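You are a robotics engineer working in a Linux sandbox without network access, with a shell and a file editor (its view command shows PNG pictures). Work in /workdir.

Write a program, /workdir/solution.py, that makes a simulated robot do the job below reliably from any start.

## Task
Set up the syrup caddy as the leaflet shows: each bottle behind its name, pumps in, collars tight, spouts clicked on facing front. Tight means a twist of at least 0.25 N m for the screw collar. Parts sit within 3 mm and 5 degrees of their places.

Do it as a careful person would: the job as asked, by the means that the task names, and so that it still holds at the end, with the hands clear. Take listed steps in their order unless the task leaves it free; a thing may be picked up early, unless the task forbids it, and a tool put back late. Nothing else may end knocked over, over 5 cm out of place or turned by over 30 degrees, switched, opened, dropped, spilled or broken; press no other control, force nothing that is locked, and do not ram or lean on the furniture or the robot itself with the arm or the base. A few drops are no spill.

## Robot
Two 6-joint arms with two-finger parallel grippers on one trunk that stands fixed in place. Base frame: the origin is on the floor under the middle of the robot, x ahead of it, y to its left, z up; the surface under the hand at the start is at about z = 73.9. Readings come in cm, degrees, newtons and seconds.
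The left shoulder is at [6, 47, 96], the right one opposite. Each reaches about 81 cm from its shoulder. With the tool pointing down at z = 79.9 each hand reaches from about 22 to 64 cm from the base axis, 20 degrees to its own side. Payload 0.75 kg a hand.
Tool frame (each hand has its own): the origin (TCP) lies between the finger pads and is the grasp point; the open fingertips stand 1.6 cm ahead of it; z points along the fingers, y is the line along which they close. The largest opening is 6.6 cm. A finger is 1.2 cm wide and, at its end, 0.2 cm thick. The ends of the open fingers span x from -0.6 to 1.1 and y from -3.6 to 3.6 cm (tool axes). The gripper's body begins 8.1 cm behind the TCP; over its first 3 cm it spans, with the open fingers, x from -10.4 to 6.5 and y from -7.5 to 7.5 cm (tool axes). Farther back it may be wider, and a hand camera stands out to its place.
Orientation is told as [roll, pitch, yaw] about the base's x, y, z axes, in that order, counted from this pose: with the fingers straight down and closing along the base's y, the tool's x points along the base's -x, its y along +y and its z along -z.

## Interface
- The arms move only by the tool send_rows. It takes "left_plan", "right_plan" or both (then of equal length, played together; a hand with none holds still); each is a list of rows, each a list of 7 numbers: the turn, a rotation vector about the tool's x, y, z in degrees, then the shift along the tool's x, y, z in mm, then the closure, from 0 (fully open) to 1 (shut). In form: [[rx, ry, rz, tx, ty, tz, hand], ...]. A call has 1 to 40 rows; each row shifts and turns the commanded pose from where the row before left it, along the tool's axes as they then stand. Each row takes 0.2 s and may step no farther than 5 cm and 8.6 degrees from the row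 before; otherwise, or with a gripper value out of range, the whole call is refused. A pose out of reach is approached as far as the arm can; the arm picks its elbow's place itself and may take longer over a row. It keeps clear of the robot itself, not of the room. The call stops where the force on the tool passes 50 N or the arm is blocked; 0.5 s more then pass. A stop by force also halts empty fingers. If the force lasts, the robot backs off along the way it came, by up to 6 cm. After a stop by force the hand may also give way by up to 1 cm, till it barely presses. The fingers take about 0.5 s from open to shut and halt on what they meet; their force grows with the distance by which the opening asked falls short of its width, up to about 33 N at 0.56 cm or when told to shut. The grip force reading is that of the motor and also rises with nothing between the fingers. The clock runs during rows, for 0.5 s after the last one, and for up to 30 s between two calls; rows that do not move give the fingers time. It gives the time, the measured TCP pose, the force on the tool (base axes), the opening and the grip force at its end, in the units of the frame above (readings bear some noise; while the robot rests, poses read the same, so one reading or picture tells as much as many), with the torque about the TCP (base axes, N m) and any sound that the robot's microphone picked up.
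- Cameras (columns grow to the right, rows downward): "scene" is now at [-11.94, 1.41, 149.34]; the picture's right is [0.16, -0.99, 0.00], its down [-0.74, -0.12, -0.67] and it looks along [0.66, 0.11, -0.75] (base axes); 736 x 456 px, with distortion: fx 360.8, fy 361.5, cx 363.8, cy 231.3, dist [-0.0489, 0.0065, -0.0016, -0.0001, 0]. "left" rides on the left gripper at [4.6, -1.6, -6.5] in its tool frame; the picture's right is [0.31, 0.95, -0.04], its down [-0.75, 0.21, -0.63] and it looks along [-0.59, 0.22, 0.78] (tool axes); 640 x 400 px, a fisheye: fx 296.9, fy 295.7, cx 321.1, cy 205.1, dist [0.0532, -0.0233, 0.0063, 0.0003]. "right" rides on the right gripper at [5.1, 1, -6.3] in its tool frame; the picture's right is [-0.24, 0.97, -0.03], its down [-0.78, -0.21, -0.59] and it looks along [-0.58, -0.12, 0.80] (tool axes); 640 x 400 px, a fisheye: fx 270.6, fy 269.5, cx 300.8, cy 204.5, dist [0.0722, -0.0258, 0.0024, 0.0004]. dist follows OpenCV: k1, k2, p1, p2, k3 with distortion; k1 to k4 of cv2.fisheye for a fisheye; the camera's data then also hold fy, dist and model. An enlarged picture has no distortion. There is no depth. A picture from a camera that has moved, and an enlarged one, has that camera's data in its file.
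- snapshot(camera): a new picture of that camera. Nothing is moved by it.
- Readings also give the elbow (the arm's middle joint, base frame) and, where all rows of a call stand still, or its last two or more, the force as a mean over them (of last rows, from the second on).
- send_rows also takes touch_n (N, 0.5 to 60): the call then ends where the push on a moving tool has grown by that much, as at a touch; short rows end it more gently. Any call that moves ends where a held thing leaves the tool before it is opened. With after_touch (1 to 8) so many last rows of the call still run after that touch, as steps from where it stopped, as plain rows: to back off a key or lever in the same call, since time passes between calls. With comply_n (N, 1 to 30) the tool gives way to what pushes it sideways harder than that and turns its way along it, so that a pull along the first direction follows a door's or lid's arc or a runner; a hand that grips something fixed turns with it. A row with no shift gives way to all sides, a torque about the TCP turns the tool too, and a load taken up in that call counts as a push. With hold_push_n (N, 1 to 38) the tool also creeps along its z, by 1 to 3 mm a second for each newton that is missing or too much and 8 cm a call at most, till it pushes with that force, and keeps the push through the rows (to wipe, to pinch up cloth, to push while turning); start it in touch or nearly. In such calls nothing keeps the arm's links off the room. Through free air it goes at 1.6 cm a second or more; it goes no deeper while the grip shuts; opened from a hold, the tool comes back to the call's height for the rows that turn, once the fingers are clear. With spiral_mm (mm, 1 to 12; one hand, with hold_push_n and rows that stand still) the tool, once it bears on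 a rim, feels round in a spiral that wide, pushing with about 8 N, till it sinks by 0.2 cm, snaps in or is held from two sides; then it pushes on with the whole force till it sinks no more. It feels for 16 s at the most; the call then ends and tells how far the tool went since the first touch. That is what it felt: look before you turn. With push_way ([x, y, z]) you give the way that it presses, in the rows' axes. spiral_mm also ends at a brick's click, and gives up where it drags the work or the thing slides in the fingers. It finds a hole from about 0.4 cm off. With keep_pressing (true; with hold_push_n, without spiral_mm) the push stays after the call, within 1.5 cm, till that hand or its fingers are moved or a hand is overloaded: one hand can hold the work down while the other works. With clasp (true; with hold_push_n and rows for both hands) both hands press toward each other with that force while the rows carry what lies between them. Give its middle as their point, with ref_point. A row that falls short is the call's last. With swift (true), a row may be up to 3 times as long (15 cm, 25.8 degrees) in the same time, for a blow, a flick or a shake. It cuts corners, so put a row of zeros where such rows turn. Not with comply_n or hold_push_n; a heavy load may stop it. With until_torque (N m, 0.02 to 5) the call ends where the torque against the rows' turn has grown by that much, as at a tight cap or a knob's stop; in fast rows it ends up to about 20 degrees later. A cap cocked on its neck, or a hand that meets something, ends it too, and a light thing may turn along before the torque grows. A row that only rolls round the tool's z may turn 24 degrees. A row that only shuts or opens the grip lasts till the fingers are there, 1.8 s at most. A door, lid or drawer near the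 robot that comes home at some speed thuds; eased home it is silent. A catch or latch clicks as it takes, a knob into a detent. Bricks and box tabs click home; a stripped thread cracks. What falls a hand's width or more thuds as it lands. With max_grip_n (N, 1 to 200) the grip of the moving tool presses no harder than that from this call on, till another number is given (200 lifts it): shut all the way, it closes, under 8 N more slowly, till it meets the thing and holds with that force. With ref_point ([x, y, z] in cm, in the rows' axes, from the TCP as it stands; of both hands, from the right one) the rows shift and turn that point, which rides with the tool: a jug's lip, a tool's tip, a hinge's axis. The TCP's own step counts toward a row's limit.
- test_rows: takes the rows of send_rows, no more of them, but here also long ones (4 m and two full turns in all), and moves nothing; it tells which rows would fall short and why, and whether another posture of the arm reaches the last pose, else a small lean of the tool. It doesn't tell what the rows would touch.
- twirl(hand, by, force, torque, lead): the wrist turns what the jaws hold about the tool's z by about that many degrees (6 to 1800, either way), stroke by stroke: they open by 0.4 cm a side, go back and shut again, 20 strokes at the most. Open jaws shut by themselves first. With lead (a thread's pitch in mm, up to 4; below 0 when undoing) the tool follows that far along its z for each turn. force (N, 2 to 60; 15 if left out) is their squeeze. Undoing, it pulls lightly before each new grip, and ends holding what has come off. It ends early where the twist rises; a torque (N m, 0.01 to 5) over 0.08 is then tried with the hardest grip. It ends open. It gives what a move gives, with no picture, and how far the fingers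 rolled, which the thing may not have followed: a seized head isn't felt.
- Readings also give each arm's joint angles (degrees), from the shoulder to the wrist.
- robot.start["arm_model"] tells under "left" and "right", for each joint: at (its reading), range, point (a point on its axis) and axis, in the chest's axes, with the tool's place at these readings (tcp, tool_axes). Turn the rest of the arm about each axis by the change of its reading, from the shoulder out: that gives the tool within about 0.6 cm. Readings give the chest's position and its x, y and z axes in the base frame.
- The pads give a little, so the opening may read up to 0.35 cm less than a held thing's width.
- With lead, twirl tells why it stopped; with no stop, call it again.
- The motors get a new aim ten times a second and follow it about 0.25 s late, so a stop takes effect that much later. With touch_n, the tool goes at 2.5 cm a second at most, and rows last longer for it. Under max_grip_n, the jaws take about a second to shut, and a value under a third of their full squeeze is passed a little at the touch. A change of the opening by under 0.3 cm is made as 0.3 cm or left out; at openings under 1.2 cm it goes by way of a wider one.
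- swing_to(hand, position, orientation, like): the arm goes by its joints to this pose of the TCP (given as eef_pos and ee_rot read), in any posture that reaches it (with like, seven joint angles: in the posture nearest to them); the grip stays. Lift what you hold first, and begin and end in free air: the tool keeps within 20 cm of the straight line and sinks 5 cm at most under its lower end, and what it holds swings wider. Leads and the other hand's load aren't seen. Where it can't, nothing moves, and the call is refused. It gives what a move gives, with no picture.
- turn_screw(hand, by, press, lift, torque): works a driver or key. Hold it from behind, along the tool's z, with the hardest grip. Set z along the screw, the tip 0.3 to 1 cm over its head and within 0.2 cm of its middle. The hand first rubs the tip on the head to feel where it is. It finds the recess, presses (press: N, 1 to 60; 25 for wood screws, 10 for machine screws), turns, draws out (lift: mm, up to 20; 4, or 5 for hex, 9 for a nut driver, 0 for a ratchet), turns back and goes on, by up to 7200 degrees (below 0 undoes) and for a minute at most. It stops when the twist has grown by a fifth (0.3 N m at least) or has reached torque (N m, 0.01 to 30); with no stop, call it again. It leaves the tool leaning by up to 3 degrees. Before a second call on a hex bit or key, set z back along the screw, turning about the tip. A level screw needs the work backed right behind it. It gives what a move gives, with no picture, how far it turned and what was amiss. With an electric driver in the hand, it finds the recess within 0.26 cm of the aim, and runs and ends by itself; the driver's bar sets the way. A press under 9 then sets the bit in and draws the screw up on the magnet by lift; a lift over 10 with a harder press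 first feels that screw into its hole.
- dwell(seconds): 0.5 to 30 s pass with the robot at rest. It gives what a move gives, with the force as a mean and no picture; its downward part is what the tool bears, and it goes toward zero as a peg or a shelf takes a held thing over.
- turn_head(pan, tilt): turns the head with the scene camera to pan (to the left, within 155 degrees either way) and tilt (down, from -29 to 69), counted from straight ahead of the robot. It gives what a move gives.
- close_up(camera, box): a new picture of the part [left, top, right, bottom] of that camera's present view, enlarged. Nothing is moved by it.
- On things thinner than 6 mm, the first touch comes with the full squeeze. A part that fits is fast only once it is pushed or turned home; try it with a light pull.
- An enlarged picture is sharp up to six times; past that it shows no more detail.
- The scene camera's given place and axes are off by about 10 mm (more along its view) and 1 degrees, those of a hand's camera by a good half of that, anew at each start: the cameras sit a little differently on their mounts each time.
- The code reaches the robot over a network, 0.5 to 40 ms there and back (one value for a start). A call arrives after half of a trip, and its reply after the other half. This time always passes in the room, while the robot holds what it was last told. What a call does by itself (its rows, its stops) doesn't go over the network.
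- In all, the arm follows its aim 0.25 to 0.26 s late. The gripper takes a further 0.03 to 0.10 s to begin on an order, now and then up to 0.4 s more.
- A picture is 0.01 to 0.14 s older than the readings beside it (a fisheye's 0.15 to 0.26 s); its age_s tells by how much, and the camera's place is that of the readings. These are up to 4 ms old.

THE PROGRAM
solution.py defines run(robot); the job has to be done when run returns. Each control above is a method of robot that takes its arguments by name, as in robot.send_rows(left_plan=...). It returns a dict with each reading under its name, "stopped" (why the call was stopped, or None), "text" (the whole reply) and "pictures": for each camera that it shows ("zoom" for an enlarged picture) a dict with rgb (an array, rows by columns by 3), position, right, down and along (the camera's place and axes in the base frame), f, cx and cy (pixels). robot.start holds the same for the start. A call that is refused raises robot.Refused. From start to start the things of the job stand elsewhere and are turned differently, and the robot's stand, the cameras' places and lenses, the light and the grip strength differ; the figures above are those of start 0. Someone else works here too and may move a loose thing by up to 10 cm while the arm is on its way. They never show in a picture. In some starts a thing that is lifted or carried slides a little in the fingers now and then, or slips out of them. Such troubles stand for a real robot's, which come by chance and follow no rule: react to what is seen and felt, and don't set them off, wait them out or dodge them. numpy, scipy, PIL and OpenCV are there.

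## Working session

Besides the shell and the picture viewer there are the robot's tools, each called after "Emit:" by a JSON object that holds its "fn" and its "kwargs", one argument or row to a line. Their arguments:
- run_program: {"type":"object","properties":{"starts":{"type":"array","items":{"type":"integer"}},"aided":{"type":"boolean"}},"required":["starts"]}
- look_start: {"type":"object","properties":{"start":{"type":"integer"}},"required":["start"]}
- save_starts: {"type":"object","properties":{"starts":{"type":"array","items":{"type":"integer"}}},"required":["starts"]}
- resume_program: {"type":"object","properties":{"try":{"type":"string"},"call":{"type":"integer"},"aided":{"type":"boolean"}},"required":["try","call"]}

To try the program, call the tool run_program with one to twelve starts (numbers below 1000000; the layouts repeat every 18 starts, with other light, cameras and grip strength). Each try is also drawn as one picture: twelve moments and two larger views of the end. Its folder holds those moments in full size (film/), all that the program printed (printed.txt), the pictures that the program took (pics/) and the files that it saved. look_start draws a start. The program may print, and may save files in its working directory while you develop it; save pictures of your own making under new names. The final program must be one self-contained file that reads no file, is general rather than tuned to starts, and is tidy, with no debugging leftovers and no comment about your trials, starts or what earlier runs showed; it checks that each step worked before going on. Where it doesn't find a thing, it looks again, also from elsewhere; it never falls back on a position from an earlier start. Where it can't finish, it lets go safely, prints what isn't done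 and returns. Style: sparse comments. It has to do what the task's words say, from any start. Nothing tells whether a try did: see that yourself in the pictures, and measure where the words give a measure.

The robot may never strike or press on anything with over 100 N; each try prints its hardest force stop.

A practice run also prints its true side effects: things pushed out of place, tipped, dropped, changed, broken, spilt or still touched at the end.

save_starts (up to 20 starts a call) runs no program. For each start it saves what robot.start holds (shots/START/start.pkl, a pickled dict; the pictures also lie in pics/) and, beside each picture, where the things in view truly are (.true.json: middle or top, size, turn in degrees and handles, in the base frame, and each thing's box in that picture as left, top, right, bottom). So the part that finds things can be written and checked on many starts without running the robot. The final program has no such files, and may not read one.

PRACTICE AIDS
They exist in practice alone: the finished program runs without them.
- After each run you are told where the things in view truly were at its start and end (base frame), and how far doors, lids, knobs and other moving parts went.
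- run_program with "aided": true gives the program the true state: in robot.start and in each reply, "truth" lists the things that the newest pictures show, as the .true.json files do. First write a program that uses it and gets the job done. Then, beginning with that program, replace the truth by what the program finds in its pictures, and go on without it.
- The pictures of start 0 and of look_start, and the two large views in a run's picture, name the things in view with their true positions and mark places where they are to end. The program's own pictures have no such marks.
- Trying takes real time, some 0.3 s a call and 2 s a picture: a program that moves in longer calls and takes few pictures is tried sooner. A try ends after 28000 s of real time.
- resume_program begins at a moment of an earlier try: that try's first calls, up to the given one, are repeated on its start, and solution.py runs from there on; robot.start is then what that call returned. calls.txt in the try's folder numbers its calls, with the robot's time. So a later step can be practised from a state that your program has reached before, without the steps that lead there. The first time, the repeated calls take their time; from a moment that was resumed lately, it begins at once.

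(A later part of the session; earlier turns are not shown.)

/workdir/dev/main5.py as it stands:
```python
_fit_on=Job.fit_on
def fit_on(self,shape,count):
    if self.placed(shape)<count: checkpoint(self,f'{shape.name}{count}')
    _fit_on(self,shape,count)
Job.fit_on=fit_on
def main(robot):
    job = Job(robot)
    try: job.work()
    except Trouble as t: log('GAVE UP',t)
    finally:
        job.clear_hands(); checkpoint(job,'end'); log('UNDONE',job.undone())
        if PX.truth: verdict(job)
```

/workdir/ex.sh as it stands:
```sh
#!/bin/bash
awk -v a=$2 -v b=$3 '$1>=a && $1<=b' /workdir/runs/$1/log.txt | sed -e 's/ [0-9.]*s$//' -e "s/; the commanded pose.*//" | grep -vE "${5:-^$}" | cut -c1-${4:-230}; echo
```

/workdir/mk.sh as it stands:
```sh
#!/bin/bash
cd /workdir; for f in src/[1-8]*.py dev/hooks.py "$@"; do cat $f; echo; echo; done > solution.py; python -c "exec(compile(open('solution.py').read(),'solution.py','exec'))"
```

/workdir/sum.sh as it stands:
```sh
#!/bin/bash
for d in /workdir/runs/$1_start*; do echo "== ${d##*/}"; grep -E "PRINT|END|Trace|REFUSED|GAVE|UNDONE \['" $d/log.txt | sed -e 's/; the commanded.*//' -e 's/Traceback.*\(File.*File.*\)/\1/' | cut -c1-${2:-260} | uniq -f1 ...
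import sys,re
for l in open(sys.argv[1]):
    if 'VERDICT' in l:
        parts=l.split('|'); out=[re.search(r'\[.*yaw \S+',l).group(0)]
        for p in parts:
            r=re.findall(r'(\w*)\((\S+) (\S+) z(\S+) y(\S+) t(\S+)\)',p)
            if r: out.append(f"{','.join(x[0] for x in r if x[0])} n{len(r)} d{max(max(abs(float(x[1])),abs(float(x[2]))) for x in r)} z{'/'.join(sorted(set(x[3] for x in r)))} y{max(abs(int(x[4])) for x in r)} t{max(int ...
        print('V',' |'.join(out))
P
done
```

Emit:
{"fn": "run_program", "kwargs": {
  "starts": [200,201,202,203,204,205,206,207,208,209,210,211]
}}

```text
start 200: the program ran to its end; ended at 1340 s after 789 calls; force stops 0; side effects: none; picture: runs/030_start200/film.png
truly, at the start (base frame, cm): syrup caddy middle [48.8, -7.4, 75.7], turned -106.0 degrees; palm sugar syrup bottle middle [51.9, 12.8, 80.0], turned 100.0 degrees; syrup pump middle [57.4, -28.0, 81.5], turned 144.0 degrees; melon syrup bottle middle [58.5, 27.3, 80.0], turned -56.0 degrees; syrup pump middle [58.7, -34.2, 81.5], turned -100.0 degrees; rose syrup bottle middle [54.1, 20.0, 80.0], turned 170.0 degrees; syrup pump middle [60.1, -40.4, 81.5], turned -2.0 degrees; screw collar middle [48.8, -30.1, 74.8], turned 121.0 degrees; pump spout middle [42.9, -31.0, 75.2], turned 161.0 degrees; screw collar middle [52.5, -36.9, 74.8], turned -170.0 degrees; pump spout middle [44.9, -37.0, 75.2], turned 147.0 degrees; screw collar middle [54.4, -42.4, 74.8], turned -61.0 degrees; pump spout middle [44.7, -44.9, 75.2], turned -129.0 degrees; pump stand middle [51.9, -35.7, 79.0], turned -78.0 degrees; bottle board middle [54.9, 19.7, 73.6], turned -108.0 degrees
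truly, at the end (base frame, cm): syrup caddy middle [30.5, -7.9, 75.7], turned -91.0 degrees; palm sugar syrup bottle middle [30.8, 0.4, 80.2], turned 88.0 degrees; syrup pump middle [30.7, 0.4, 83.0], turned -171.0 degrees; melon syrup bottle middle [30.5, -7.9, 80.2], turned -92.0 degrees; syrup pump middle [30.5, -7.9, 83.0], turned -61.0 degrees; rose syrup bottle middle [30.3, -16.2, 80.2], turned 87.0 degrees; syrup pump middle [30.3, -16.2, 83.0], turned 53.0 degrees; screw collar middle [30.8, 0.4, 86.0], turned 7.0 degrees; pump spout middle [29.1, 0.4, 90.3], turned -92.0 degrees; screw collar middle [30.5, -7.9, 86.0], turned -88.0 degrees; pump spout middle [28.9, -7.9, 90.3], turned -92.0 degrees; screw collar middle [30.3, -16.2, 86.0], turned -6.0 degrees; pump spout middle [28.7, -16.2, 90.3], turned -91.0 degrees; napkin middle [48.5, 45.5, 75.0], its own corners [[48.7, 43.7, 73.1], [52.8, 36.3, 74.1], [50.4, 34.7, 73.1], [37.9, 54.0, 73.1]], 31% lying open; pump stand middle [51.9, -35.7, 79.0], turned -78.0 degrees
The caddy is set up.

start 201: the program ran to its end; ended at 1345 s after 798 calls; force stops 0; side effects: none; picture: runs/030_start201/film.png
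truly, at the start (base frame, cm): syrup caddy middle [52.2, -5.3, 76.4], turned -97.0 degrees; palm sugar syrup bottle middle [54.4, 28.3, 80.8], turned -169.0 degrees; syrup pump middle [61.2, -26.9, 82.4], turned 134.0 degrees; rose syrup bottle middle [54.9, 21.3, 80.8], turned 94.0 degrees; syrup pump middle [61.8, -33.3, 82.4], turned -71.0 degrees; melon syrup bottle middle [56.8, 14.0, 80.8], turned 179.0 degrees; syrup pump middle [62.4, -39.8, 82.4], turned -22.0 degrees; screw collar middle [53.4, -27.0, 75.5], turned -63.0 degrees; pump spout middle [47.3, -26.8, 76.0], turned 149.0 degrees; screw collar middle [56.4, -32.8, 75.5], turned -151.0 degrees; pump spout middle [47.8, -33.0, 76.0], turned 78.0 degrees; screw collar middle [54.1, -39.7, 75.5], turned -7.0 degrees; pump spout middle [49.3, -38.8, 76.0], turned 157.0 degrees; pump stand middle [54.7, -34.0, 79.7], turned -85.0 degrees
truly, at the end (base frame, cm): syrup caddy middle [30.4, -7.9, 76.4], turned -90.0 degrees; palm sugar syrup bottle middle [30.5, 0.5, 81.0], turned 178.0 degrees; syrup pump middle [30.4, 0.4, 83.9], turned 169.0 degrees; rose syrup bottle middle [30.3, -8.0, 81.0], turned 89.0 degrees; syrup pump middle [30.3, -8.0, 83.9], turned -34.0 degrees; melon syrup bottle middle [30.3, -16.3, 81.0], turned 179.0 degrees; syrup pump middle [30.3, -16.3, 83.9], turned 37.0 degrees; screw collar middle [30.5, 0.5, 86.9], turned 33.0 degrees; pump spout middle [28.7, -7.9, 91.2], turned -91.0 degrees; screw collar middle [30.3, -16.3, 86.9], turned -60.0 degrees; pump spout middle [28.8, 0.4, 91.2], turned -90.0 degrees; screw collar middle [30.3, -8.0, 86.9], turned 82.0 degrees; pump spout middle [28.7, -16.3, 91.2], turned -91.0 degrees; napkin middle [50.6, 48.0, 75.7],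 its own corners [[50.8, 46.1, 73.8], [54.8, 38.8, 74.8], [52.5, 37.2, 73.8], [40.0, 56.5, 73.8]], 31% lying open
add_part: the left arm was stopped: stopped in row 31 (left hand): the arm was blocked; the commanded pose is now the measured one
The caddy is set up.

start 202: the program ran to its end; ended at 1226 s after 735 calls; force stops 0; side effects: none; picture: runs/030_start202/film.png
truly, at the start (base frame, cm): syrup caddy middle [49.5, -3.0, 75.6], turned -100.0 degrees; palm sugar syrup bottle middle [52.3, 23.7, 79.8], turned 30.0 degrees; syrup pump middle [55.8, -24.3, 81.4], turned 95.0 degrees; melon syrup bottle middle [50.4, 31.1, 79.8], turned 92.0 degrees; syrup pump middle [57.7, -30.2, 81.4], turned -4.0 degrees; rose syrup bottle middle [55.1, 16.7, 79.8], turned 22.0 degrees; syrup pump middle [59.7, -36.1, 81.4], turned -102.0 degrees; screw collar middle [50.7, -25.1, 74.8], turned 158.0 degrees; pump spout middle [43.9, -27.7, 75.2], turned 116.0 degrees; screw collar middle [53.2, -31.5, 74.8], turned -129.0 degrees; pump spout middle [45.9, -33.3, 75.2], turned 154.0 degrees; screw collar middle [54.6, -40.0, 74.8], turned 21.0 degrees; pump spout middle [47.3, -40.3, 75.2], turned 70.0 degrees; pump stand middle [51.2, -32.4, 78.9], turned -72.0 degrees
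truly, at the end (base frame, cm): syrup caddy middle [31.3, -8.0, 75.6], turned -91.0 degrees; palm sugar syrup bottle middle [31.5, 0.1, 80.1], turned -3.0 degrees; syrup pump middle [31.6, 0.2, 82.8], turned 122.0 degrees; melon syrup bottle middle [31.4, -8.0, 80.1], turned 87.0 degrees; syrup pump middle [31.3, -8.0, 82.8], turned 32.0 degrees; rose syrup bottle middle [31.2, -16.1, 80.1], turned -2.0 degrees; syrup pump middle [31.3, -16.1, 82.8], turned -70.0 degrees; screw collar middle [31.5, 0.1, 85.8], turned -36.0 degrees; pump spout middle [30.0, 0.2, 90.0], turned -91.0 degrees; screw collar middle [31.4, -8.0, 85.8], turned 21.0 degrees; pump spout middle [29.7, -7.9, 90.0], turned -92.0 degrees; screw collar middle [31.2, -16.1, 85.8], turned 131.0 degrees; pump spout middle [29.7, -16.1, 90.0], turned -91.0 degrees; napkin middle [49.0, 49.6, 75.0], its own corners [[49.2, 47.7, 73.1], [53.1, 40.3, 74.1], [50.7, 38.8, 73.1], [38.5, 58.2, 73.1]], 31% lying open; pump stand middle [51.3, -32.2, 78.9], turned -71.0 degrees
The caddy is set up.

start 203: the program ran to its end; ended at 1470 s after 852 calls; force stops 0; side effects: none; picture: runs/030_start203/film.png
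truly, at the start (base frame, cm): syrup caddy middle [54.0, -10.2, 76.3], turned -72.0 degrees; palm sugar syrup bottle middle [50.0, 17.7, 80.2], turned -151.0 degrees; syrup pump middle [60.4, -33.0, 81.5], turned 53.0 degrees; rose syrup bottle middle [53.4, 25.8, 80.2], turned -110.0 degrees; syrup pump middle [59.9, -38.7, 81.5], turned -96.0 degrees; melon syrup bottle middle [47.8, 11.0, 80.2], turned 67.0 degrees; syrup pump middle [59.4, -44.4, 81.5], turned -28.0 degrees; screw collar middle [56.3, -32.4, 75.5], turned 21.0 degrees; pump spout middle [48.9, -32.5, 75.9], turned 83.0 degrees; screw collar middle [52.2, -38.9, 75.5], turned -78.0 degrees; pump spout middle [46.6, -37.5, 75.9], turned -169.0 degrees; screw collar middle [53.3, -45.8, 75.5], turned 147.0 degrees; pump spout middle [48.3, -42.9, 75.9], turned 121.0 degrees; pump stand middle [53.7, -38.2, 79.2], turned -95.0 degrees; bottle board middle [51.0, 18.0, 74.5], turned -103.0 degrees
truly, at the end (base frame, cm): syrup caddy middle [30.6, -7.6, 76.3], turned -89.0 degrees; palm sugar syrup bottle middle [30.6, -0.2, 80.3], turned 179.0 degrees; syrup pump middle [30.7, -15.0, 82.9], turned 97.0 degrees; rose syrup bottle middle [30.7, -7.6, 80.3], turned 179.0 degrees; syrup pump middle [30.7, -7.6, 82.9], turned -59.0 degrees; melon syrup bottle middle [30.7, -15.0, 80.3], turned 89.0 degrees; syrup pump middle [30.6, -0.1, 82.9], turned 30.0 degrees; screw collar middle [30.7, -15.0, 85.5], turned -118.0 degrees; pump spout middle [29.3, -15.0, 89.4], turned -89.0 degrees; screw collar middle [30.6, -0.2, 85.5], turned 141.0 degrees; pump spout middle [29.2, -0.2, 89.4], turned -89.0 degrees; screw collar middle [30.7, -7.6, 85.5], turned 21.0 degrees; pump spout middle [29.3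, -7.6, 89.4], turned -89.0 degrees; napkin middle [45.9, 43.3, 75.8], its own corners [[46.2, 41.5, 73.9], [50.6, 34.3, 75.0], [48.3, 32.6, 73.9], [34.8, 51.2, 74.0]], 31% lying open; pump stand middle [53.7, -37.7, 79.2], turned -95.0 degrees
add_part: the spout is not where it was seen
The caddy is set up.

start 204: the program ran to its end; ended at 1343 s after 801 calls; force stops 0; side effects: none; picture: runs/030_start204/film.png
truly, at the start (base frame, cm): syrup caddy middle [56.1, -9.1, 77.4], turned -73.0 degrees; palm sugar syrup bottle middle [52.9, 10.4, 81.6], turned -51.0 degrees; syrup pump middle [59.7, -28.3, 83.1], turned -44.0 degrees; rose syrup bottle middle [49.2, 25.8, 81.6], turned -124.0 degrees; syrup pump middle [61.4, -34.2, 83.1], turned -172.0 degrees; melon syrup bottle middle [50.8, 18.2, 81.6], turned -147.0 degrees; syrup pump middle [63.2, -40.2, 83.1], turned -47.0 degrees; screw collar middle [54.1, -27.7, 76.5], turned 46.0 degrees; pump spout middle [47.2, -31.9, 76.9], turned 94.0 degrees; screw collar middle [56.0, -34.9, 76.5], turned 76.0 degrees; pump spout middle [47.7, -38.7, 76.9], turned -136.0 degrees; screw collar middle [56.4, -43.0, 76.5], turned 146.0 degrees; pump spout middle [49.7, -45.7, 76.9], turned 141.0 degrees; pump stand middle [54.9, -36.1, 80.6], turned -74.0 degrees; bottle board middle [50.8, 18.2, 75.4], turned -78.0 degrees
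truly, at the end (base frame, cm): syrup caddy middle [30.4, -7.5, 77.4], turned -90.0 degrees; palm sugar syrup bottle middle [30.2, 0.4, 81.8], turned -90.0 degrees; syrup pump middle [30.2, 0.4, 84.5], turned 2.0 degrees; rose syrup bottle middle [30.4, -7.6, 81.8], turned 178.0 degrees; syrup pump middle [30.4, -7.6, 84.5], turned -136.0 degrees; melon syrup bottle middle [30.4, -15.6, 81.8], turned 178.0 degrees; syrup pump middle [30.4, -15.6, 84.5], turned 11.0 degrees; screw collar middle [30.2, 0.4, 87.4], turned 128.0 degrees; pump spout middle [28.7, 0.3, 91.6], turned -89.0 degrees; screw collar middle [30.4, -7.6, 87.4], turned 172.0 degrees; pump spout middle [28.8, -15.6, 91.6], turned -90.0 degrees; screw collar middle [30.4, -15.6, 87.4], turned 122.0 degrees; pump spout middle [28.8, -7.6, 91.6], turned -91.0 degrees; napkin middle [49.3, 45.0, 76.7], its own corners [[49.5, 43.2, 74.8], [53.7, 35.9, 75.9], [51.4, 34.3, 74.8], [38.5, 53.3, 74.8]], 31% lying open; pump stand middle [55.0, -36.0, 80.6], turned -74.0 degrees
The caddy is set up.

start 205: the program ran to its end; ended at 1303 s after 757 calls; force stops 0; side effects: none; picture: runs/030_start205/film.png
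truly, at the start (base frame, cm): syrup caddy middle [52.7, -6.4, 76.1], turned -79.0 degrees; palm sugar syrup bottle middle [49.3, 13.6, 80.2], turned 67.0 degrees; syrup pump middle [62.8, -26.6, 81.6], turned 136.0 degrees; melon syrup bottle middle [49.8, 21.8, 80.2], turned -15.0 degrees; syrup pump middle [62.7, -32.6, 81.6], turned -4.0 degrees; rose syrup bottle middle [53.2, 27.8, 80.2], turned -15.0 degrees; syrup pump middle [62.6, -38.6, 81.6], turned 41.0 degrees; screw collar middle [56.7, -26.6, 75.2], turned -142.0 degrees; pump spout middle [50.2, -26.5, 75.7], turned 90.0 degrees; screw collar middle [58.0, -31.1, 75.2], turned 123.0 degrees; pump spout middle [47.8, -32.2, 75.7], turned -3.0 degrees; screw collar middle [56.6, -36.8, 75.2], turned 31.0 degrees; pump spout middle [47.6, -38.2, 75.7], turned -75.0 degrees; bottle board middle [50.3, 20.8, 74.2], turned -115.0 degrees; pump stand middle [56.1, -32.6, 79.2], turned -91.0 degrees
truly, at the end (base frame, cm): syrup caddy middle [30.1, -7.7, 76.1], turned -90.0 degrees; palm sugar syrup bottle middle [30.1, 0.1, 80.4], turned -2.0 degrees; syrup pump middle [30.0, -7.7, 83.0], turned -175.0 degrees; melon syrup bottle middle [30.1, -7.7, 80.4], turned -92.0 degrees; syrup pump middle [30.1, -15.5, 83.0], turned 33.0 degrees; rose syrup bottle middle [30.1, -15.5, 80.4], turned -91.0 degrees; syrup pump middle [30.2, 0.1, 83.0], turned 107.0 degrees; screw collar middle [30.1, -7.7, 85.8], turned -63.0 degrees; pump spout middle [28.5, -7.8, 89.9], turned -89.0 degrees; screw collar middle [30.1, -15.5, 85.8], turned -173.0 degrees; pump spout middle [28.7, 0.1, 89.9], turned -89.0 degrees; screw collar middle [30.1, 0.1, 85.8], turned 74.0 degrees; pump spout middle [28.6, -15.5,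 89.9], turned -90.0 degrees; napkin middle [46.7, 48.5, 75.5], its own corners [[47.0, 46.7, 73.6], [51.6, 39.7, 74.7], [49.4, 37.9, 73.6], [35.5, 56.2, 73.6]], 31% lying open
The caddy is set up.

start 206: the program ran to its end; ended at 1332 s after 784 calls; force stops 0; side effects: none; picture: runs/030_start206/film.png
truly, at the start (base frame, cm): syrup caddy middle [58.8, -5.4, 76.3], turned -90.0 degrees; palm sugar syrup bottle middle [56.2, 24.3, 80.4], turned 105.0 degrees; syrup pump middle [63.8, -24.7, 81.8], turned 104.0 degrees; rose syrup bottle middle [55.3, 31.9, 80.4], turned -157.0 degrees; syrup pump middle [63.7, -30.5, 81.8], turned 161.0 degrees; melon syrup bottle middle [53.1, 16.0, 80.4], turned 168.0 degrees; syrup pump middle [63.6, -36.3, 81.8], turned -95.0 degrees; screw collar middle [55.2, -23.3, 75.5], turned 113.0 degrees; pump spout middle [49.9, -25.1, 76.0], turned 145.0 degrees; screw collar middle [57.9, -29.4, 75.5], turned 72.0 degrees; pump spout middle [51.4, -30.2, 76.0], turned -43.0 degrees; screw collar middle [56.0, -34.6, 75.5], turned -33.0 degrees; pump spout middle [50.5, -36.8, 76.0], turned 8.0 degrees; pump stand middle [57.3, -30.4, 79.4], turned -91.0 degrees; bottle board middle [54.9, 24.7, 74.5], turned -100.0 degrees
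truly, at the end (base frame, cm): syrup caddy middle [30.7, -8.1, 76.3], turned -92.0 degrees; palm sugar syrup bottle middle [30.9, -0.4, 80.5], turned 87.0 degrees; syrup pump middle [30.4, -15.6, 83.1], turned 141.0 degrees; rose syrup bottle middle [30.7, -8.0, 80.5], turned 177.0 degrees; syrup pump middle [30.7, -8.0, 83.1], turned -164.0 degrees; melon syrup bottle middle [30.5, -15.6, 80.5], turned 88.0 degrees; syrup pump middle [30.9, -0.4, 83.1], turned -39.0 degrees; screw collar middle [30.9, -0.4, 85.8], turned -133.0 degrees; pump spout middle [29.4, -0.4, 89.8], turned -92.0 degrees; screw collar middle [30.5, -15.6, 85.8], turned 174.0 degrees; pump spout middle [29.0, -15.5, 89.8], turned -92.0 degrees; screw collar middle [30.7, -8.0, 85.8], turned 81.0 degrees; pump spout middle [29.3, -8.0, 89.8], turned -91.0 degrees; napkin middle [48.7, 50.0, 75.9], its own corners [[49.0, 48.2, 74.0], [53.6, 41.1, 75.0], [51.4, 39.4, 74.0], [37.5, 57.7, 74.0]], 31% lying open
The caddy is set up.

start 207: the program ran to its end; ended at 1340 s after 775 calls; force stops 0; side effects: none; picture: runs/030_start207/film.png
truly, at the start (base frame, cm): syrup caddy middle [52.7, -10.5, 75.8], turned -82.0 degrees; rose syrup bottle middle [56.9, 10.6, 80.2], turned -94.0 degrees; syrup pump middle [58.9, -30.3, 81.8], turned -156.0 degrees; melon syrup bottle middle [57.2, 25.5, 80.5], turned -75.0 degrees; syrup pump middle [59.8, -36.7, 81.8], turned 140.0 degrees; palm sugar syrup bottle middle [58.0, 18.0, 80.2], turned 71.0 degrees; syrup pump middle [60.7, -43.0, 81.8], turned 54.0 degrees; screw collar middle [52.4, -31.3, 74.9], turned 111.0 degrees; pump spout middle [44.7, -32.3, 75.4], turned 93.0 degrees; screw collar middle [53.5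, -36.4, 74.9], turned 148.0 degrees; pump spout middle [44.7, -38.2, 75.4], turned -159.0 degrees; screw collar middle [52.9, -46.3, 74.9], turned 155.0 degrees; pump spout middle [46.7, -44.3, 75.4], turned 111.0 degrees; pump stand middle [52.8, -37.7, 79.1], turned -82.0 degrees; bottle board middle [57.2, 17.2, 73.8], turned -99.0 degrees
truly, at the end (base frame, cm): syrup caddy middle [30.3, -7.7, 75.8], turned -90.0 degrees; rose syrup bottle middle [30.2, 0.6, 80.4], turned -91.0 degrees; syrup pump middle [30.2, 0.6, 83.3], turned -113.0 degrees; melon syrup bottle middle [30.3, -7.7, 80.4], turned -91.0 degrees; syrup pump middle [30.3, -7.7, 83.3], turned -177.0 degrees; palm sugar syrup bottle middle [30.3, -16.1, 80.4], turned -1.0 degrees; syrup pump middle [30.3, -16.1, 83.3], turned 108.0 degrees; screw collar middle [30.2, 0.6, 86.2], turned 170.0 degrees; pump spout middle [28.6, 0.6, 90.6], turned -89.0 degrees; screw collar middle [30.3, -16.1, 86.2], turned 170.0 degrees; pump spout middle [28.7, -16.1, 90.6], turned -91.0 degrees; screw collar middle [30.3, -7.7, 86.2], turned -128.0 degrees; pump spout middle [28.7, -7.7, 90.6], turned -90.0 degrees; napkin middle [52.8, 42.8, 75.1], its own corners [[52.9, 41.0, 73.2], [56.7, 33.5, 74.2], [54.3, 32.0, 73.2], [42.5, 51.7, 73.2]], 31% lying open; pump stand middle [52.8, -37.7, 79.1], turned -82.0 degrees
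The caddy is set up.

start 208: the program ran to its end; ended at 1363 s after 815 calls; force stops 0; side effects: none; picture: runs/030_start208/film.png
truly, at the start (base frame, cm): syrup caddy middle [50.3, -5.0, 76.2], turned -64.0 degrees; rose syrup bottle middle [53.2, 30.3, 80.3], turned 28.0 degrees; syrup pump middle [60.1, -25.2, 81.8], turned -130.0 degrees; melon syrup bottle middle [53.5, 22.4, 80.3], turned 100.0 degrees; syrup pump middle [61.7, -31.0, 81.8], turned -81.0 degrees; palm sugar syrup bottle middle [51.1, 15.8, 80.3], turned -102.0 degrees; syrup pump middle [63.2, -36.9, 81.8], turned 51.0 degrees; screw collar middle [53.7, -25.1, 75.3], turned -60.0 degrees; pump spout middle [47.8, -28.4, 75.8], turned 105.0 degrees; screw collar middle [57.0, -30.0, 75.3], turned -12.0 degrees; pump spout middle [47.1, -34.5, 75.8], turned 30.0 degrees; screw collar middle [58.2, -37.7, 75.3], turned -114.0 degrees; pump spout middle [51.9, -39.7, 75.8], turned 131.0 degrees; pump stand middle [55.2, -32.7, 79.3], turned -75.0 degrees; bottle board middle [52.1, 23.0, 74.3], turned -98.0 degrees
truly, at the end (base frame, cm): syrup caddy middle [31.1, -7.6, 76.2], turned -98.0 degrees; rose syrup bottle middle [32.2, 0.3, 80.5], turned -9.0 degrees; syrup pump middle [32.2, 0.3, 83.2], turned -99.0 degrees; melon syrup bottle middle [31.1, -7.6, 80.5], turned 80.0 degrees; syrup pump middle [31.2, -7.6, 83.2], turned -69.0 degrees; palm sugar syrup bottle middle [30.0, -15.4, 80.5], turned 170.0 degrees; screw collar middle [32.2, 0.3, 86.0], turned -57.0 degrees; pump spout middle [29.7, -7.4, 90.2], turned -99.0 degrees; screw collar middle [31.1, -7.6, 86.0], turned 14.0 degrees; pump spout middle [30.7, 0.5, 90.2], turned -98.0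 degrees; screw collar middle [30.0, -15.4, 86.0], turned -113.0 degrees; pump spout middle [28.6, -15.2, 90.2], turned -98.0 degrees; napkin middle [48.5, 48.2, 75.6], its own corners [[48.8, 46.4, 73.7], [53.0, 39.1, 74.7], [50.7, 37.5, 73.7], [37.6, 56.4, 73.7]], 31% lying open
The caddy is set up.

start 209: the program ran to its end; ended at 1310 s after 773 calls; force stops 0; side effects: none; picture: runs/030_start209/film.png
truly, at the start (base frame, cm): syrup caddy middle [52.2, -1.1, 77.2], turned -98.0 degrees; rose syrup bottle middle [55.4, 20.2, 81.5], turned 127.0 degrees; syrup pump middle [59.4, -22.1, 83.2], turned -123.0 degrees; melon syrup bottle middle [51.0, 26.2, 81.5], turned -159.0 degrees; syrup pump middle [61.1, -28.3, 83.2], turned -43.0 degrees; palm sugar syrup bottle middle [49.0, 33.9, 81.5], turned 175.0 degrees; syrup pump middle [62.8, -34.5, 83.2], turned 51.0 degrees; screw collar middle [53.4, -25.1, 76.3], turned -172.0 degrees; pump spout middle [45.3, -25.5, 76.8], turned 97.0 degrees; screw collar middle [54.7, -31.5, 76.3], turned 85.0 degrees; pump spout middle [47.3, -31.0, 76.8], turned -128.0 degrees; screw collar middle [58.4, -35.9, 76.3], turned -51.0 degrees; pump spout middle [50.2, -36.6, 76.8], turned 102.0 degrees; pump stand middle [54.3, -30.2, 80.5], turned -75.0 degrees; bottle board middle [51.9, 26.9, 75.1], turned -74.0 degrees
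truly, at the end (base frame, cm): syrup caddy middle [30.1, -7.2, 77.2], turned -91.0 degrees; rose syrup bottle middle [30.2, 1.1, 81.8], turned 88.0 degrees; syrup pump middle [30.3, 1.1, 84.6], turned -84.0 degrees; melon syrup bottle middle [30.0, -7.2, 81.8], turned 178.0 degrees; syrup pump middle [30.0, -7.2, 84.6], turned -4.0 degrees; palm sugar syrup bottle middle [29.8, -15.6, 81.8], turned 87.0 degrees; syrup pump middle [29.9, -15.5, 84.6], turned 86.0 degrees; screw collar middle [30.2, 1.1, 87.6], turned -137.0 degrees; pump spout middle [28.7, 1.2, 92.0], turned -91.0 degrees; screw collar middle [30.0, -7.2, 87.6], turned 147.0 degrees; pump spout middle [28.4, -7.2, 92.0], turned -91.0 degrees; screw collar middle [29.8, -15.6, 87.6], turned -2.0 degrees; pump spout middle [28.3, -15.5, 92.0], turned -92.0 degrees; napkin middle [45.8, 51.7, 76.5], its own corners [[46.1, 49.9, 74.6], [50.5, 42.7, 75.6], [48.2, 41.0, 74.6], [34.8, 59.7, 74.6]], 31% lying open
The caddy is set up.

start 210: the program ran to its end; ended at 896 s after 523 calls; force stops 0; side effects: syrups caddy is still touched; picture: runs/030_start210/film.png
truly, at the start (base frame, cm): syrup caddy middle [53.5, -2.8, 77.1], turned -88.0 degrees; palm sugar syrup bottle middle [52.5, 25.5, 81.0], turned 105.0 degrees; syrup pump middle [65.2, -23.4, 82.4], turned -116.0 degrees; melon syrup bottle middle [49.5, 30.9, 81.0], turned 15.0 degrees; syrup pump middle [64.3, -29.0, 82.4], turned 19.0 degrees; rose syrup bottle middle [52.3, 16.9, 81.0], turned -146.0 degrees; syrup pump middle [63.5, -34.6, 82.4], turned -85.0 degrees; screw collar middle [60.0, -21.6, 76.3], turned 113.0 degrees; pump spout middle [53.1, -18.6, 76.7], turned 155.0 degrees; screw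 collar middle [58.5, -26.9, 76.3], turned -41.0 degrees; pump spout middle [52.2, -26.2, 76.7], turned 73.0 degrees; screw collar middle [57.5, -34.6, 76.3], turned 123.0 degrees; pump spout middle [52.5, -31.5, 76.7], turned 90.0 degrees; bottle board middle [51.6, 25.2, 75.3], turned -75.0 degrees
truly, at the end (base frame, cm): syrup caddy middle [26.5, -6.2, 77.1], turned -132.0 degrees; palm sugar syrup bottle middle [31.6, -0.8, 81.2], turned 47.0 degrees; syrup pump middle [21.4, -11.7, 83.7], turned -117.0 degrees; melon syrup bottle middle [26.5, -6.1, 81.2], turned -42.0 degrees; syrup pump middle [26.5, -6.1, 83.7], turned 17.0 degrees; rose syrup bottle middle [21.5, -11.7, 81.2], turned 138.0 degrees; syrup pump middle [31.5, -0.8, 83.7], turned -70.0 degrees; screw collar middle [60.0, -21.5, 76.3], turned 113.0 degrees; pump spout middle [53.1, -18.6, 76.7], turned 154.0 degrees; screw collar middle [58.5, -26.8, 76.3], turned -41.0 degrees; pump spout middle [52.2, -26.2, 76.7], turned 73.0 degrees; screw collar middle [31.6, -0.8, 86.4], turned 106.0 degrees; pump spout middle [52.4, -31.4, 76.7], turned 90.0 degrees; napkin middle [45.9, 51.2, 76.7], its own corners [[46.2, 49.4, 74.8], [51.0, 42.4, 75.8], [48.8, 40.6, 74.8], [34.5, 58.6, 74.8]], 31% lying open
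tighten: the collar is not to be seen on its bottle
tighten: the collar is not to be seen on its bottle
tighten: the collar is not to be seen on its bottle
Cannot go on: the collar is not to be seen on its bottle
Not done: 3 collars not tight, 3 spouts not clicked on facing front

start 211: the program ran to its end; ended at 1301 s after 781 calls; force stops 0; side effects: none; picture: runs/030_start211/film.png
truly, at the start (base frame, cm): syrup caddy middle [52.1, -4.2, 77.3], turned -97.0 degrees; rose syrup bottle middle [54.6, 16.7, 81.3], turned 101.0 degrees; syrup pump middle [64.4, -25.0, 82.8], turned 65.0 degrees; palm sugar syrup bottle middle [50.8, 24.1, 81.3], turned -117.0 degrees; syrup pump middle [63.9, -30.9, 82.8], turned -143.0 degrees; melon syrup bottle middle [50.4, 32.2, 81.3], turned -114.0 degrees; syrup pump middle [63.4, -36.9, 82.8], turned 49.0 degrees; screw collar middle [59.5, -24.5, 76.4], turned 21.0 degrees; pump spout middle [51.2, -25.3, 76.9], turned 94.0 degrees; screw collar middle [57.9, -29.3, 76.4], turned 130.0 degrees; pump spout middle [51.4, -29.9, 76.9], turned 124.0 degrees; screw collar middle [57.8, -35.5, 76.4], turned 119.0 degrees; pump spout middle [48.3, -36.2, 76.9], turned -133.0 degrees; bottle board middle [52.6, 24.0, 75.4], turned -80.0 degrees; pump stand middle [57.4, -30.4, 80.4], turned -95.0 degrees
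truly, at the end (base frame, cm): syrup caddy middle [29.8, -8.2, 77.3], turned -90.0 degrees; rose syrup bottle middle [29.8, -0.5, 81.6], turned 89.0 degrees; syrup pump middle [29.9, -16.0, 84.2], turned 107.0 degrees; palm sugar syrup bottle middle [29.8, -8.3, 81.6], turned 180.0 degrees; syrup pump middle [29.8, -8.3, 84.2], turned -98.0 degrees; melon syrup bottle middle [29.9, -16.0, 81.6], turned 179.0 degrees; syrup pump middle [29.8, -0.4, 84.2], turned 110.0 degrees; screw collar middle [29.9, -16.0, 87.0], turned 120.0 degrees; pump spout middle [28.3, -8.3, 91.0], turned -89.0 degrees; screw collar middle [29.8, -0.5, 87.0], turned 152.0 degrees; pump spout middle [28.4, -16.0, 91.0], turned -90.0 degrees; screw collar middle [29.8, -8.3, 87.0], turned -158.0 degrees; pump spout middle [28.3, -0.5, 91.0], turned -89.0 degrees; napkin middle [47.8, 50.7, 76.7], its own corners [[48.1, 48.9, 74.8], [52.6, 41.8, 75.9], [50.3, 40.0, 74.8], [36.6, 58.5, 74.9]], 31% lying open
The caddy is set up.
```

View /workdir/runs/030_start210/film.png

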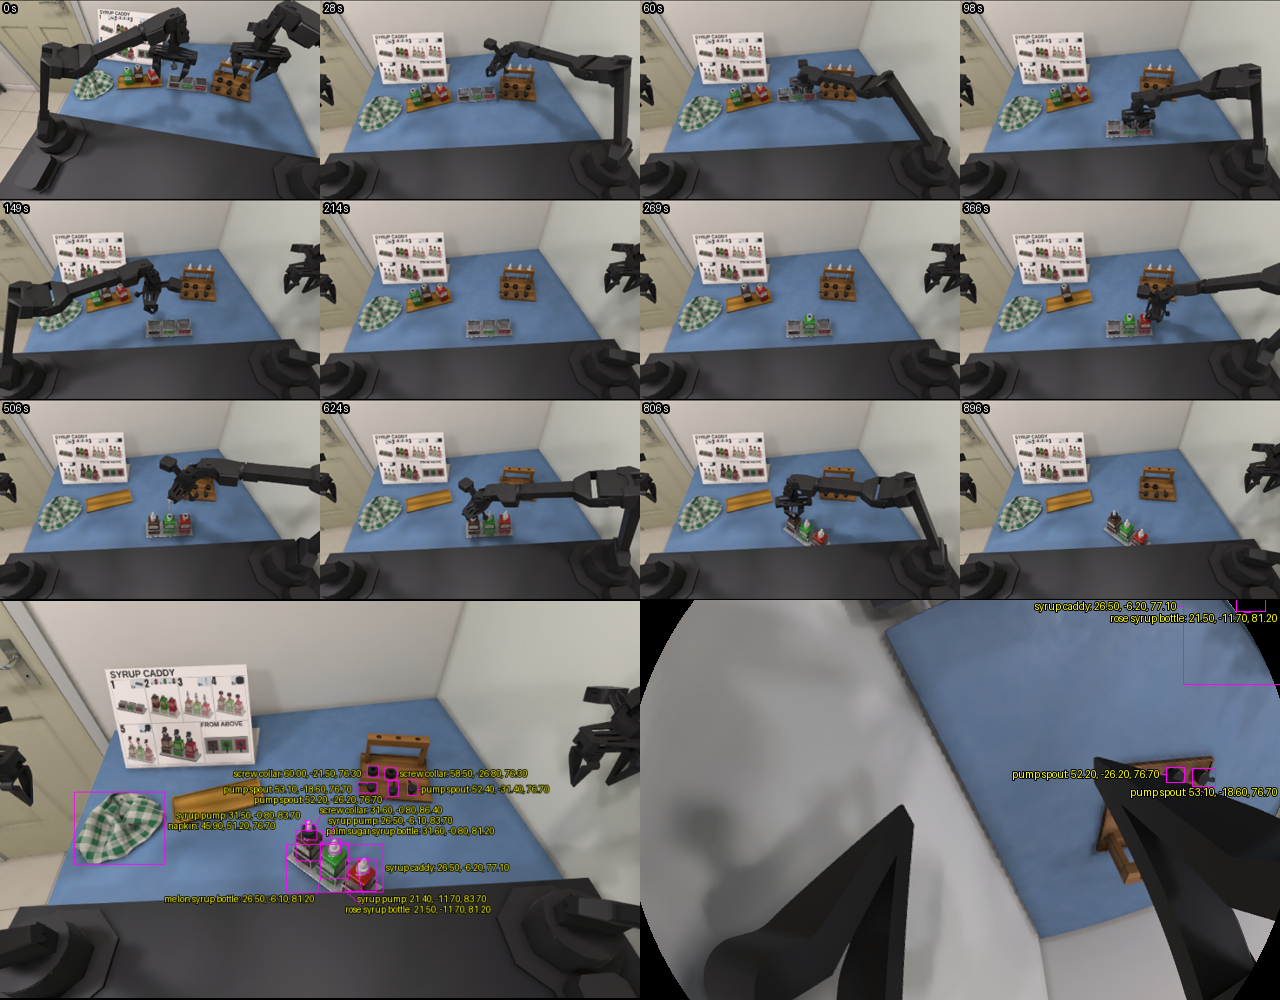

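```bash
cd /workdir && tail -75 runs/030_start210/calls.txt | cut -c1-150; ls runs/030_start210/pics | tail -30
```

```text
449 747.4 s send_rows
450 749.1 s send_rows
451 750.8 s send_rows
452 752.4 s send_rows
453 753.8 s send_rows
454 754.9 s send_rows
455 763.5 s send_rows
456 764.2 s swing_to
457 765.6 s send_rows
458 770.8 s send_rows
459 772.1 s send_rows
460 773.5 s send_rows
461 774.8 s send_rows
462 776.2 s send_rows
463 777.4 s send_rows
464 786.3 s send_rows
465 787.1 s swing_to
466 788.0 s send_rows
467 793.2 s send_rows
468 794.5 s send_rows
469 796.0 s send_rows
470 797.1 s send_rows
471 806.0 s send_rows
472 806.8 s swing_to
473 807.7 s send_rows
474 812.9 s send_rows
475 814.2 s send_rows
476 815.5 s send_rows
477 816.9 s send_rows
478 817.8 s send_rows
479 818.9 s send_rows
480 829.2 s send_rows
481 829.9 s swing_to
482 831.1 s send_rows
483 832.8 s send_rows
484 833.9 s send_rows
485 835.5 s send_rows
486 836.6 s send_rows
487 838.1 s send_rows
488 839.2 s send_rows
489 840.8 s send_rows
490 841.9 s send_rows
491 843.4 s send_rows
492 844.2 s swing_to
493 846.0 s send_rows
494 847.1 s send_rows
495 847.8 s send_rows
496 850.1 s send_rows
497 850.2 s close_up
498 852.2 s send_rows
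499 857.6 s send_rows
500 858.3 s swing_to
501 858.3 s close_up
502 865.1 s send_rows
503 865.9 s swing_to
504 868.0 s send_rows
505 869.7 s send_rows
506 871.5 s send_rows
507 873.0 s send_rows
508 874.3 s send_rows
509 875.8 s send_rows
510 876.9 s send_rows
511 877.9 s send_rows
512 878.6 s swing_to
513 879.8 s send_rows
514 881.5 s send_rows
515 882.3 s swing_to
516 883.2 s send_rows
517 884.4 s send_rows
518 885.3 s send_rows
519 887.4 s send_rows
520 887.4 s close_up
521 889.5 s send_rows
522 894.8 s send_rows
523 895.6 s swing_to
410_zoom.json
410_zoom.png
420_zoom.json
420_zoom.png
423_zoom.json
423_zoom.png
439_zoom.json
439_zoom.png
444_zoom.json
444_zoom.png
445_zoom.json
445_zoom.png
455_zoom.json
455_zoom.png
462_zoom.json
462_zoom.png
464_zoom.json
464_zoom.png
478_zoom.json
478_zoom.png
490_zoom.json
490_zoom.png
494_zoom.json
494_zoom.png
548_zoom.json
548_zoom.png
552_zoom.json
552_zoom.png
571_zoom.json
571_zoom.png
```

```bash
cd /workdir && cp solution.py old/final_030.py && ./mk.sh dev/main5.py
```

```text
(no output)
```

Emit:
{"fn": "run_program", "kwargs": {
  "starts": [210,201,208],
  "aided": true
}}

```text
start 210: the program ran to its end; ended at 1397 s after 780 calls; force stops 0; side effects: none; picture: runs/031_start210/film.png
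truly, at the start (base frame, cm): syrup caddy middle [53.5, -2.8, 77.1], turned -88.0 degrees; palm sugar syrup bottle middle [52.5, 25.5, 81.0], turned 105.0 degrees; syrup pump middle [65.2, -23.4, 82.4], turned -116.0 degrees; melon syrup bottle middle [49.5, 30.9, 81.0], turned 15.0 degrees; syrup pump middle [64.3, -29.0, 82.4], turned 19.0 degrees; rose syrup bottle middle [52.3, 16.9, 81.0], turned -146.0 degrees; syrup pump middle [63.5, -34.6, 82.4], turned -85.0 degrees; screw collar middle [60.0, -21.6, 76.3], turned 113.0 degrees; pump spout middle [53.1, -18.6, 76.7], turned 155.0 degrees; screw collar middle [58.5, -26.9, 76.3], turned -41.0 degrees; pump spout middle [52.2, -26.2, 76.7], turned 73.0 degrees; screw collar middle [57.5, -34.6, 76.3], turned 123.0 degrees; pump spout middle [52.5, -31.5, 76.7], turned 90.0 degrees; bottle board middle [51.6, 25.2, 75.3], turned -75.0 degrees
truly, at the end (base frame, cm): syrup caddy middle [30.0, -7.6, 77.1], turned -95.0 degrees; palm sugar syrup bottle middle [30.8, -0.1, 81.2], turned 84.0 degrees; syrup pump middle [29.4, -14.9, 83.7], turned -82.0 degrees; melon syrup bottle middle [30.1, -7.5, 81.2], turned -6.0 degrees; syrup pump middle [30.1, -7.5, 83.7], turned 53.0 degrees; rose syrup bottle middle [29.3, -14.9, 81.2], turned 173.0 degrees; syrup pump middle [30.8, -0.2, 83.7], turned -35.0 degrees; screw collar middle [29.3, -14.9, 86.4], turned 135.0 degrees; pump spout middle [28.0, -14.8, 90.2], turned -96.0 degrees; screw collar middle [30.1, -7.5, 86.4], turned -21.0 degrees; pump spout middle [29.4, -0.1, 90.2], turned -95.0 degrees; screw collar middle [30.8, -0.1, 86.4], turned 122.0 degrees; pump spout middle [28.7, -7.4, 90.2], turned -94.0 degrees; napkin middle [45.9, 51.2, 76.7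], its own corners [[46.2, 49.4, 74.8], [51.0, 42.4, 75.8], [48.8, 40.6, 74.8], [34.5, 58.6, 74.8]], 31% lying open

start 201: the program ran to its end; ended at 1343 s after 792 calls; force stops 0; side effects: none; picture: runs/031_start201/film.png
truly, at the start (base frame, cm): syrup caddy middle [52.2, -5.3, 76.4], turned -97.0 degrees; palm sugar syrup bottle middle [54.4, 28.3, 80.8], turned -169.0 degrees; syrup pump middle [61.2, -26.9, 82.4], turned 134.0 degrees; rose syrup bottle middle [54.9, 21.3, 80.8], turned 94.0 degrees; syrup pump middle [61.8, -33.3, 82.4], turned -71.0 degrees; melon syrup bottle middle [56.8, 14.0, 80.8], turned 179.0 degrees; syrup pump middle [62.4, -39.8, 82.4], turned -22.0 degrees; screw collar middle [53.4, -27.0, 75.5], turned -63.0 degrees; pump spout middle [47.3, -26.8, 76.0], turned 149.0 degrees; screw collar middle [56.4, -32.8, 75.5], turned -151.0 degrees; pump spout middle [47.8, -33.0, 76.0], turned 78.0 degrees; screw collar middle [54.1, -39.7, 75.5], turned -7.0 degrees; pump spout middle [49.3, -38.8, 76.0], turned 157.0 degrees; pump stand middle [54.7, -34.0, 79.7], turned -85.0 degrees
truly, at the end (base frame, cm): syrup caddy middle [30.6, -7.8, 76.4], turned -91.0 degrees; palm sugar syrup bottle middle [30.6, 0.5, 81.0], turned 179.0 degrees; syrup pump middle [30.6, 0.4, 83.9], turned -169.0 degrees; rose syrup bottle middle [30.6, -7.8, 81.0], turned 87.0 degrees; syrup pump middle [30.6, -7.8, 83.9], turned -35.0 degrees; melon syrup bottle middle [30.5, -16.2, 81.0], turned 177.0 degrees; syrup pump middle [30.5, -16.2, 83.9], turned 38.0 degrees; screw collar middle [30.6, 0.5, 86.9], turned 47.0 degrees; pump spout middle [28.9, -7.8, 91.2], turned -91.0 degrees; screw collar middle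 [30.5, -16.2, 86.9], turned -60.0 degrees; pump spout middle [29.0, 0.4, 91.2], turned -90.0 degrees; screw collar middle [30.6, -7.8, 86.9], turned 82.0 degrees; pump spout middle [28.9, -16.2, 91.2], turned -91.0 degrees; napkin middle [50.6, 48.0, 75.7], its own corners [[50.8, 46.1, 73.8], [54.8, 38.8, 74.8], [52.5, 37.2, 73.8], [40.0, 56.5, 73.8]], 31% lying open

start 208: the program ran to its end; ended at 1175 s after 552 calls; force stops 0; side effects: none; picture: runs/031_start208/film.png
truly, at the start (base frame, cm): syrup caddy middle [50.3, -5.0, 76.2], turned -64.0 degrees; rose syrup bottle middle [53.2, 30.3, 80.3], turned 28.0 degrees; syrup pump middle [60.1, -25.2, 81.8], turned -130.0 degrees; melon syrup bottle middle [53.5, 22.4, 80.3], turned 100.0 degrees; syrup pump middle [61.7, -31.0, 81.8], turned -81.0 degrees; palm sugar syrup bottle middle [51.1, 15.8, 80.3], turned -102.0 degrees; syrup pump middle [63.2, -36.9, 81.8], turned 51.0 degrees; screw collar middle [53.7, -25.1, 75.3], turned -60.0 degrees; pump spout middle [47.8, -28.4, 75.8], turned 105.0 degrees; screw collar middle [57.0, -30.0, 75.3], turned -12.0 degrees; pump spout middle [47.1, -34.5, 75.8], turned 30.0 degrees; screw collar middle [58.2, -37.7, 75.3], turned -114.0 degrees; pump spout middle [51.9, -39.7, 75.8], turned 131.0 degrees; pump stand middle [55.2, -32.7, 79.3], turned -75.0 degrees; bottle board middle [52.1, 23.0, 74.3], turned -98.0 degrees
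truly, at the end (base frame, cm): syrup caddy middle [30.6, -7.5, 76.2], turned -90.0 degrees; rose syrup bottle middle [30.6, 0.4, 80.5], turned 1.0 degrees; syrup pump middle [60.1, -25.2, 81.8], turned -130.0 degrees; melon syrup bottle middle [30.7, -7.6, 80.5], turned 90.0 degrees; syrup pump middle [61.7, -31.0, 81.8], turned -81.0 degrees; palm sugar syrup bottle middle [36.7, -12.8, 79.4], turned -180.0 degrees; syrup pump middle [63.2, -36.9, 81.8], turned 51.0 degrees; screw collar middle [53.7, -25.1, 75.3], turned -60.0 degrees; pump spout middle [47.8, -28.4, 75.8], turned 105.0 degrees; screw collar middle [57.0, -30.0, 75.3], turned -12.0 degrees; pump spout middle [47.1, -34.5, 75.8], turned 30.0 degrees; screw collar middle [58.2, -37.7, 75.3], turned -114.0 degrees; pump spout middle [51.9, -39.7, 75.8], turned 131.0 degrees; napkin middle [48.5, 48.2, 75.6], its own corners [[48.8, 46.4, 73.7], [53.0, 39.1, 74.7], [50.7, 37.5, 73.7], [37.6, 56.4, 73.7]], 31% lying open
```

```bash
cd /workdir && ./sum.sh 031 200 12; grep -nE "TIGHTEN|roll|wring|twirl" runs/031_start210/log.txt | sed -e 's/ [0-9.]*s$//' -e 's/^[0-9]*://' | cut -c1-170 | head -70
```

```text
== 031_start201
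195 PRINT add_part: the left arm was stopped: stopped in row 31 (left hand): the arm was blocked
792 END real 1918.97 cpu 85.19
V [30.6 -7.8 73.7] yaw -1.0 |melo,rose,palm n3 d0.1 z1.02 y2 t0 | n3 d0.2 z12.60 y0 t0 | n3 d0.1 z11.45 y0 t0 | n3 d0.2 z15.08 y1 t0
== 031_start208
193 PRINT add_part: the right arm was stopped: stopped in row 9 (right hand): the held thing left the tool
8 319 PRINT add_part: no bottle is to be seen
551 GAVE UP no bottle is to be seen
551 UNDONE ['1 bottles not in the caddy', '3 pumps not in', '3 collars not tight', '3 spouts not clicked on facing front']
552 END real 1606.08 cpu 499.24
V [30.6 -7.5 73.6] yaw 0.0 |palm,melo,rose n3 d6.1 z-0.10/1.09 y1 t46 | n3 d32.6 z11.31 y0 t0 | n3 d27.6 z0.89 y0 t0 | n3 d20.1 z0.89 y165 t0
== 031_start210
780 END real 2029.87 cpu 83.68
V [30. -7.6 74.7] yaw -5.0 |rose,melo,palm n3 d0.1 z1.05 y2 t0 | n3 d0.2 z12.61 y0 t0 | n3 d0.1 z11.47 y0 t0 | n3 d0.2 z15.05 y1 t0
419 TIGHTEN 2
425 twirl {'fingers rolled': 261.0, 'strokes': 5}
440 roll 120 True 60.62 0.03 11.3 87.41
446 roll 120 True 60.98 -0.03 12.9 87.54
453 roll 120 True 61.37 0.04 15.6 87.44
460 roll 120 True 60.44 0.07 15.5 87.37
468 roll 120 False -51.08 -0.02 3.0 87.57
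470 roll 5 True -47.31 0.19 17.2 87.54
472 roll 2 True -45.55 0.28 18.0 87.49
474 roll 2 True -44.0 0.31 19.0 87.49
476 roll 2 True -42.19 0.33 19.0 87.48
478 roll 2 True -40.63 0.45 18.5 87.47
484 wring True 0.11 caddy [-4.0]
520 TIGHTEN 1
525 twirl {'fingers rolled': 400.0, 'strokes': 4}
541 roll 120 True 60.57 0.08 12.1 87.45
548 roll 120 True 60.4 0.02 15.8 87.38
555 roll 120 False 49.67 -0.04 3.7 87.45
557 roll 5 True 52.77 0.29 14.2 87.44
559 roll 2 True 54.37 0.32 14.2 87.43
561 roll 2 True 56.08 0.38 15.9 87.43
563 roll 2 True 57.82 0.39 16.4 87.43
565 roll 2 True 60.11 0.36 17.4 87.42
567 roll 2 True 61.72 0.43 19.8 87.42
573 wring True 0.16 caddy [-5.0]
611 TIGHTEN 0
617 twirl {'fingers rolled': 400.0, 'strokes': 4}
633 roll 120 True 61.08 0.05 11.1 87.38
641 roll 120 True 60.25 0.03 10.1 87.47
648 roll 120 False 50.35 0.01 3.5 87.36
650 roll 5 True 53.44 0.29 15.5 87.34
652 roll 2 True 54.99 0.29 15.2 87.34
654 roll 2 True 56.92 0.37 15.3 87.34
656 roll 2 True 58.34 0.41 16.3 87.34
662 wring True 0.17 caddy [-5.0]
```

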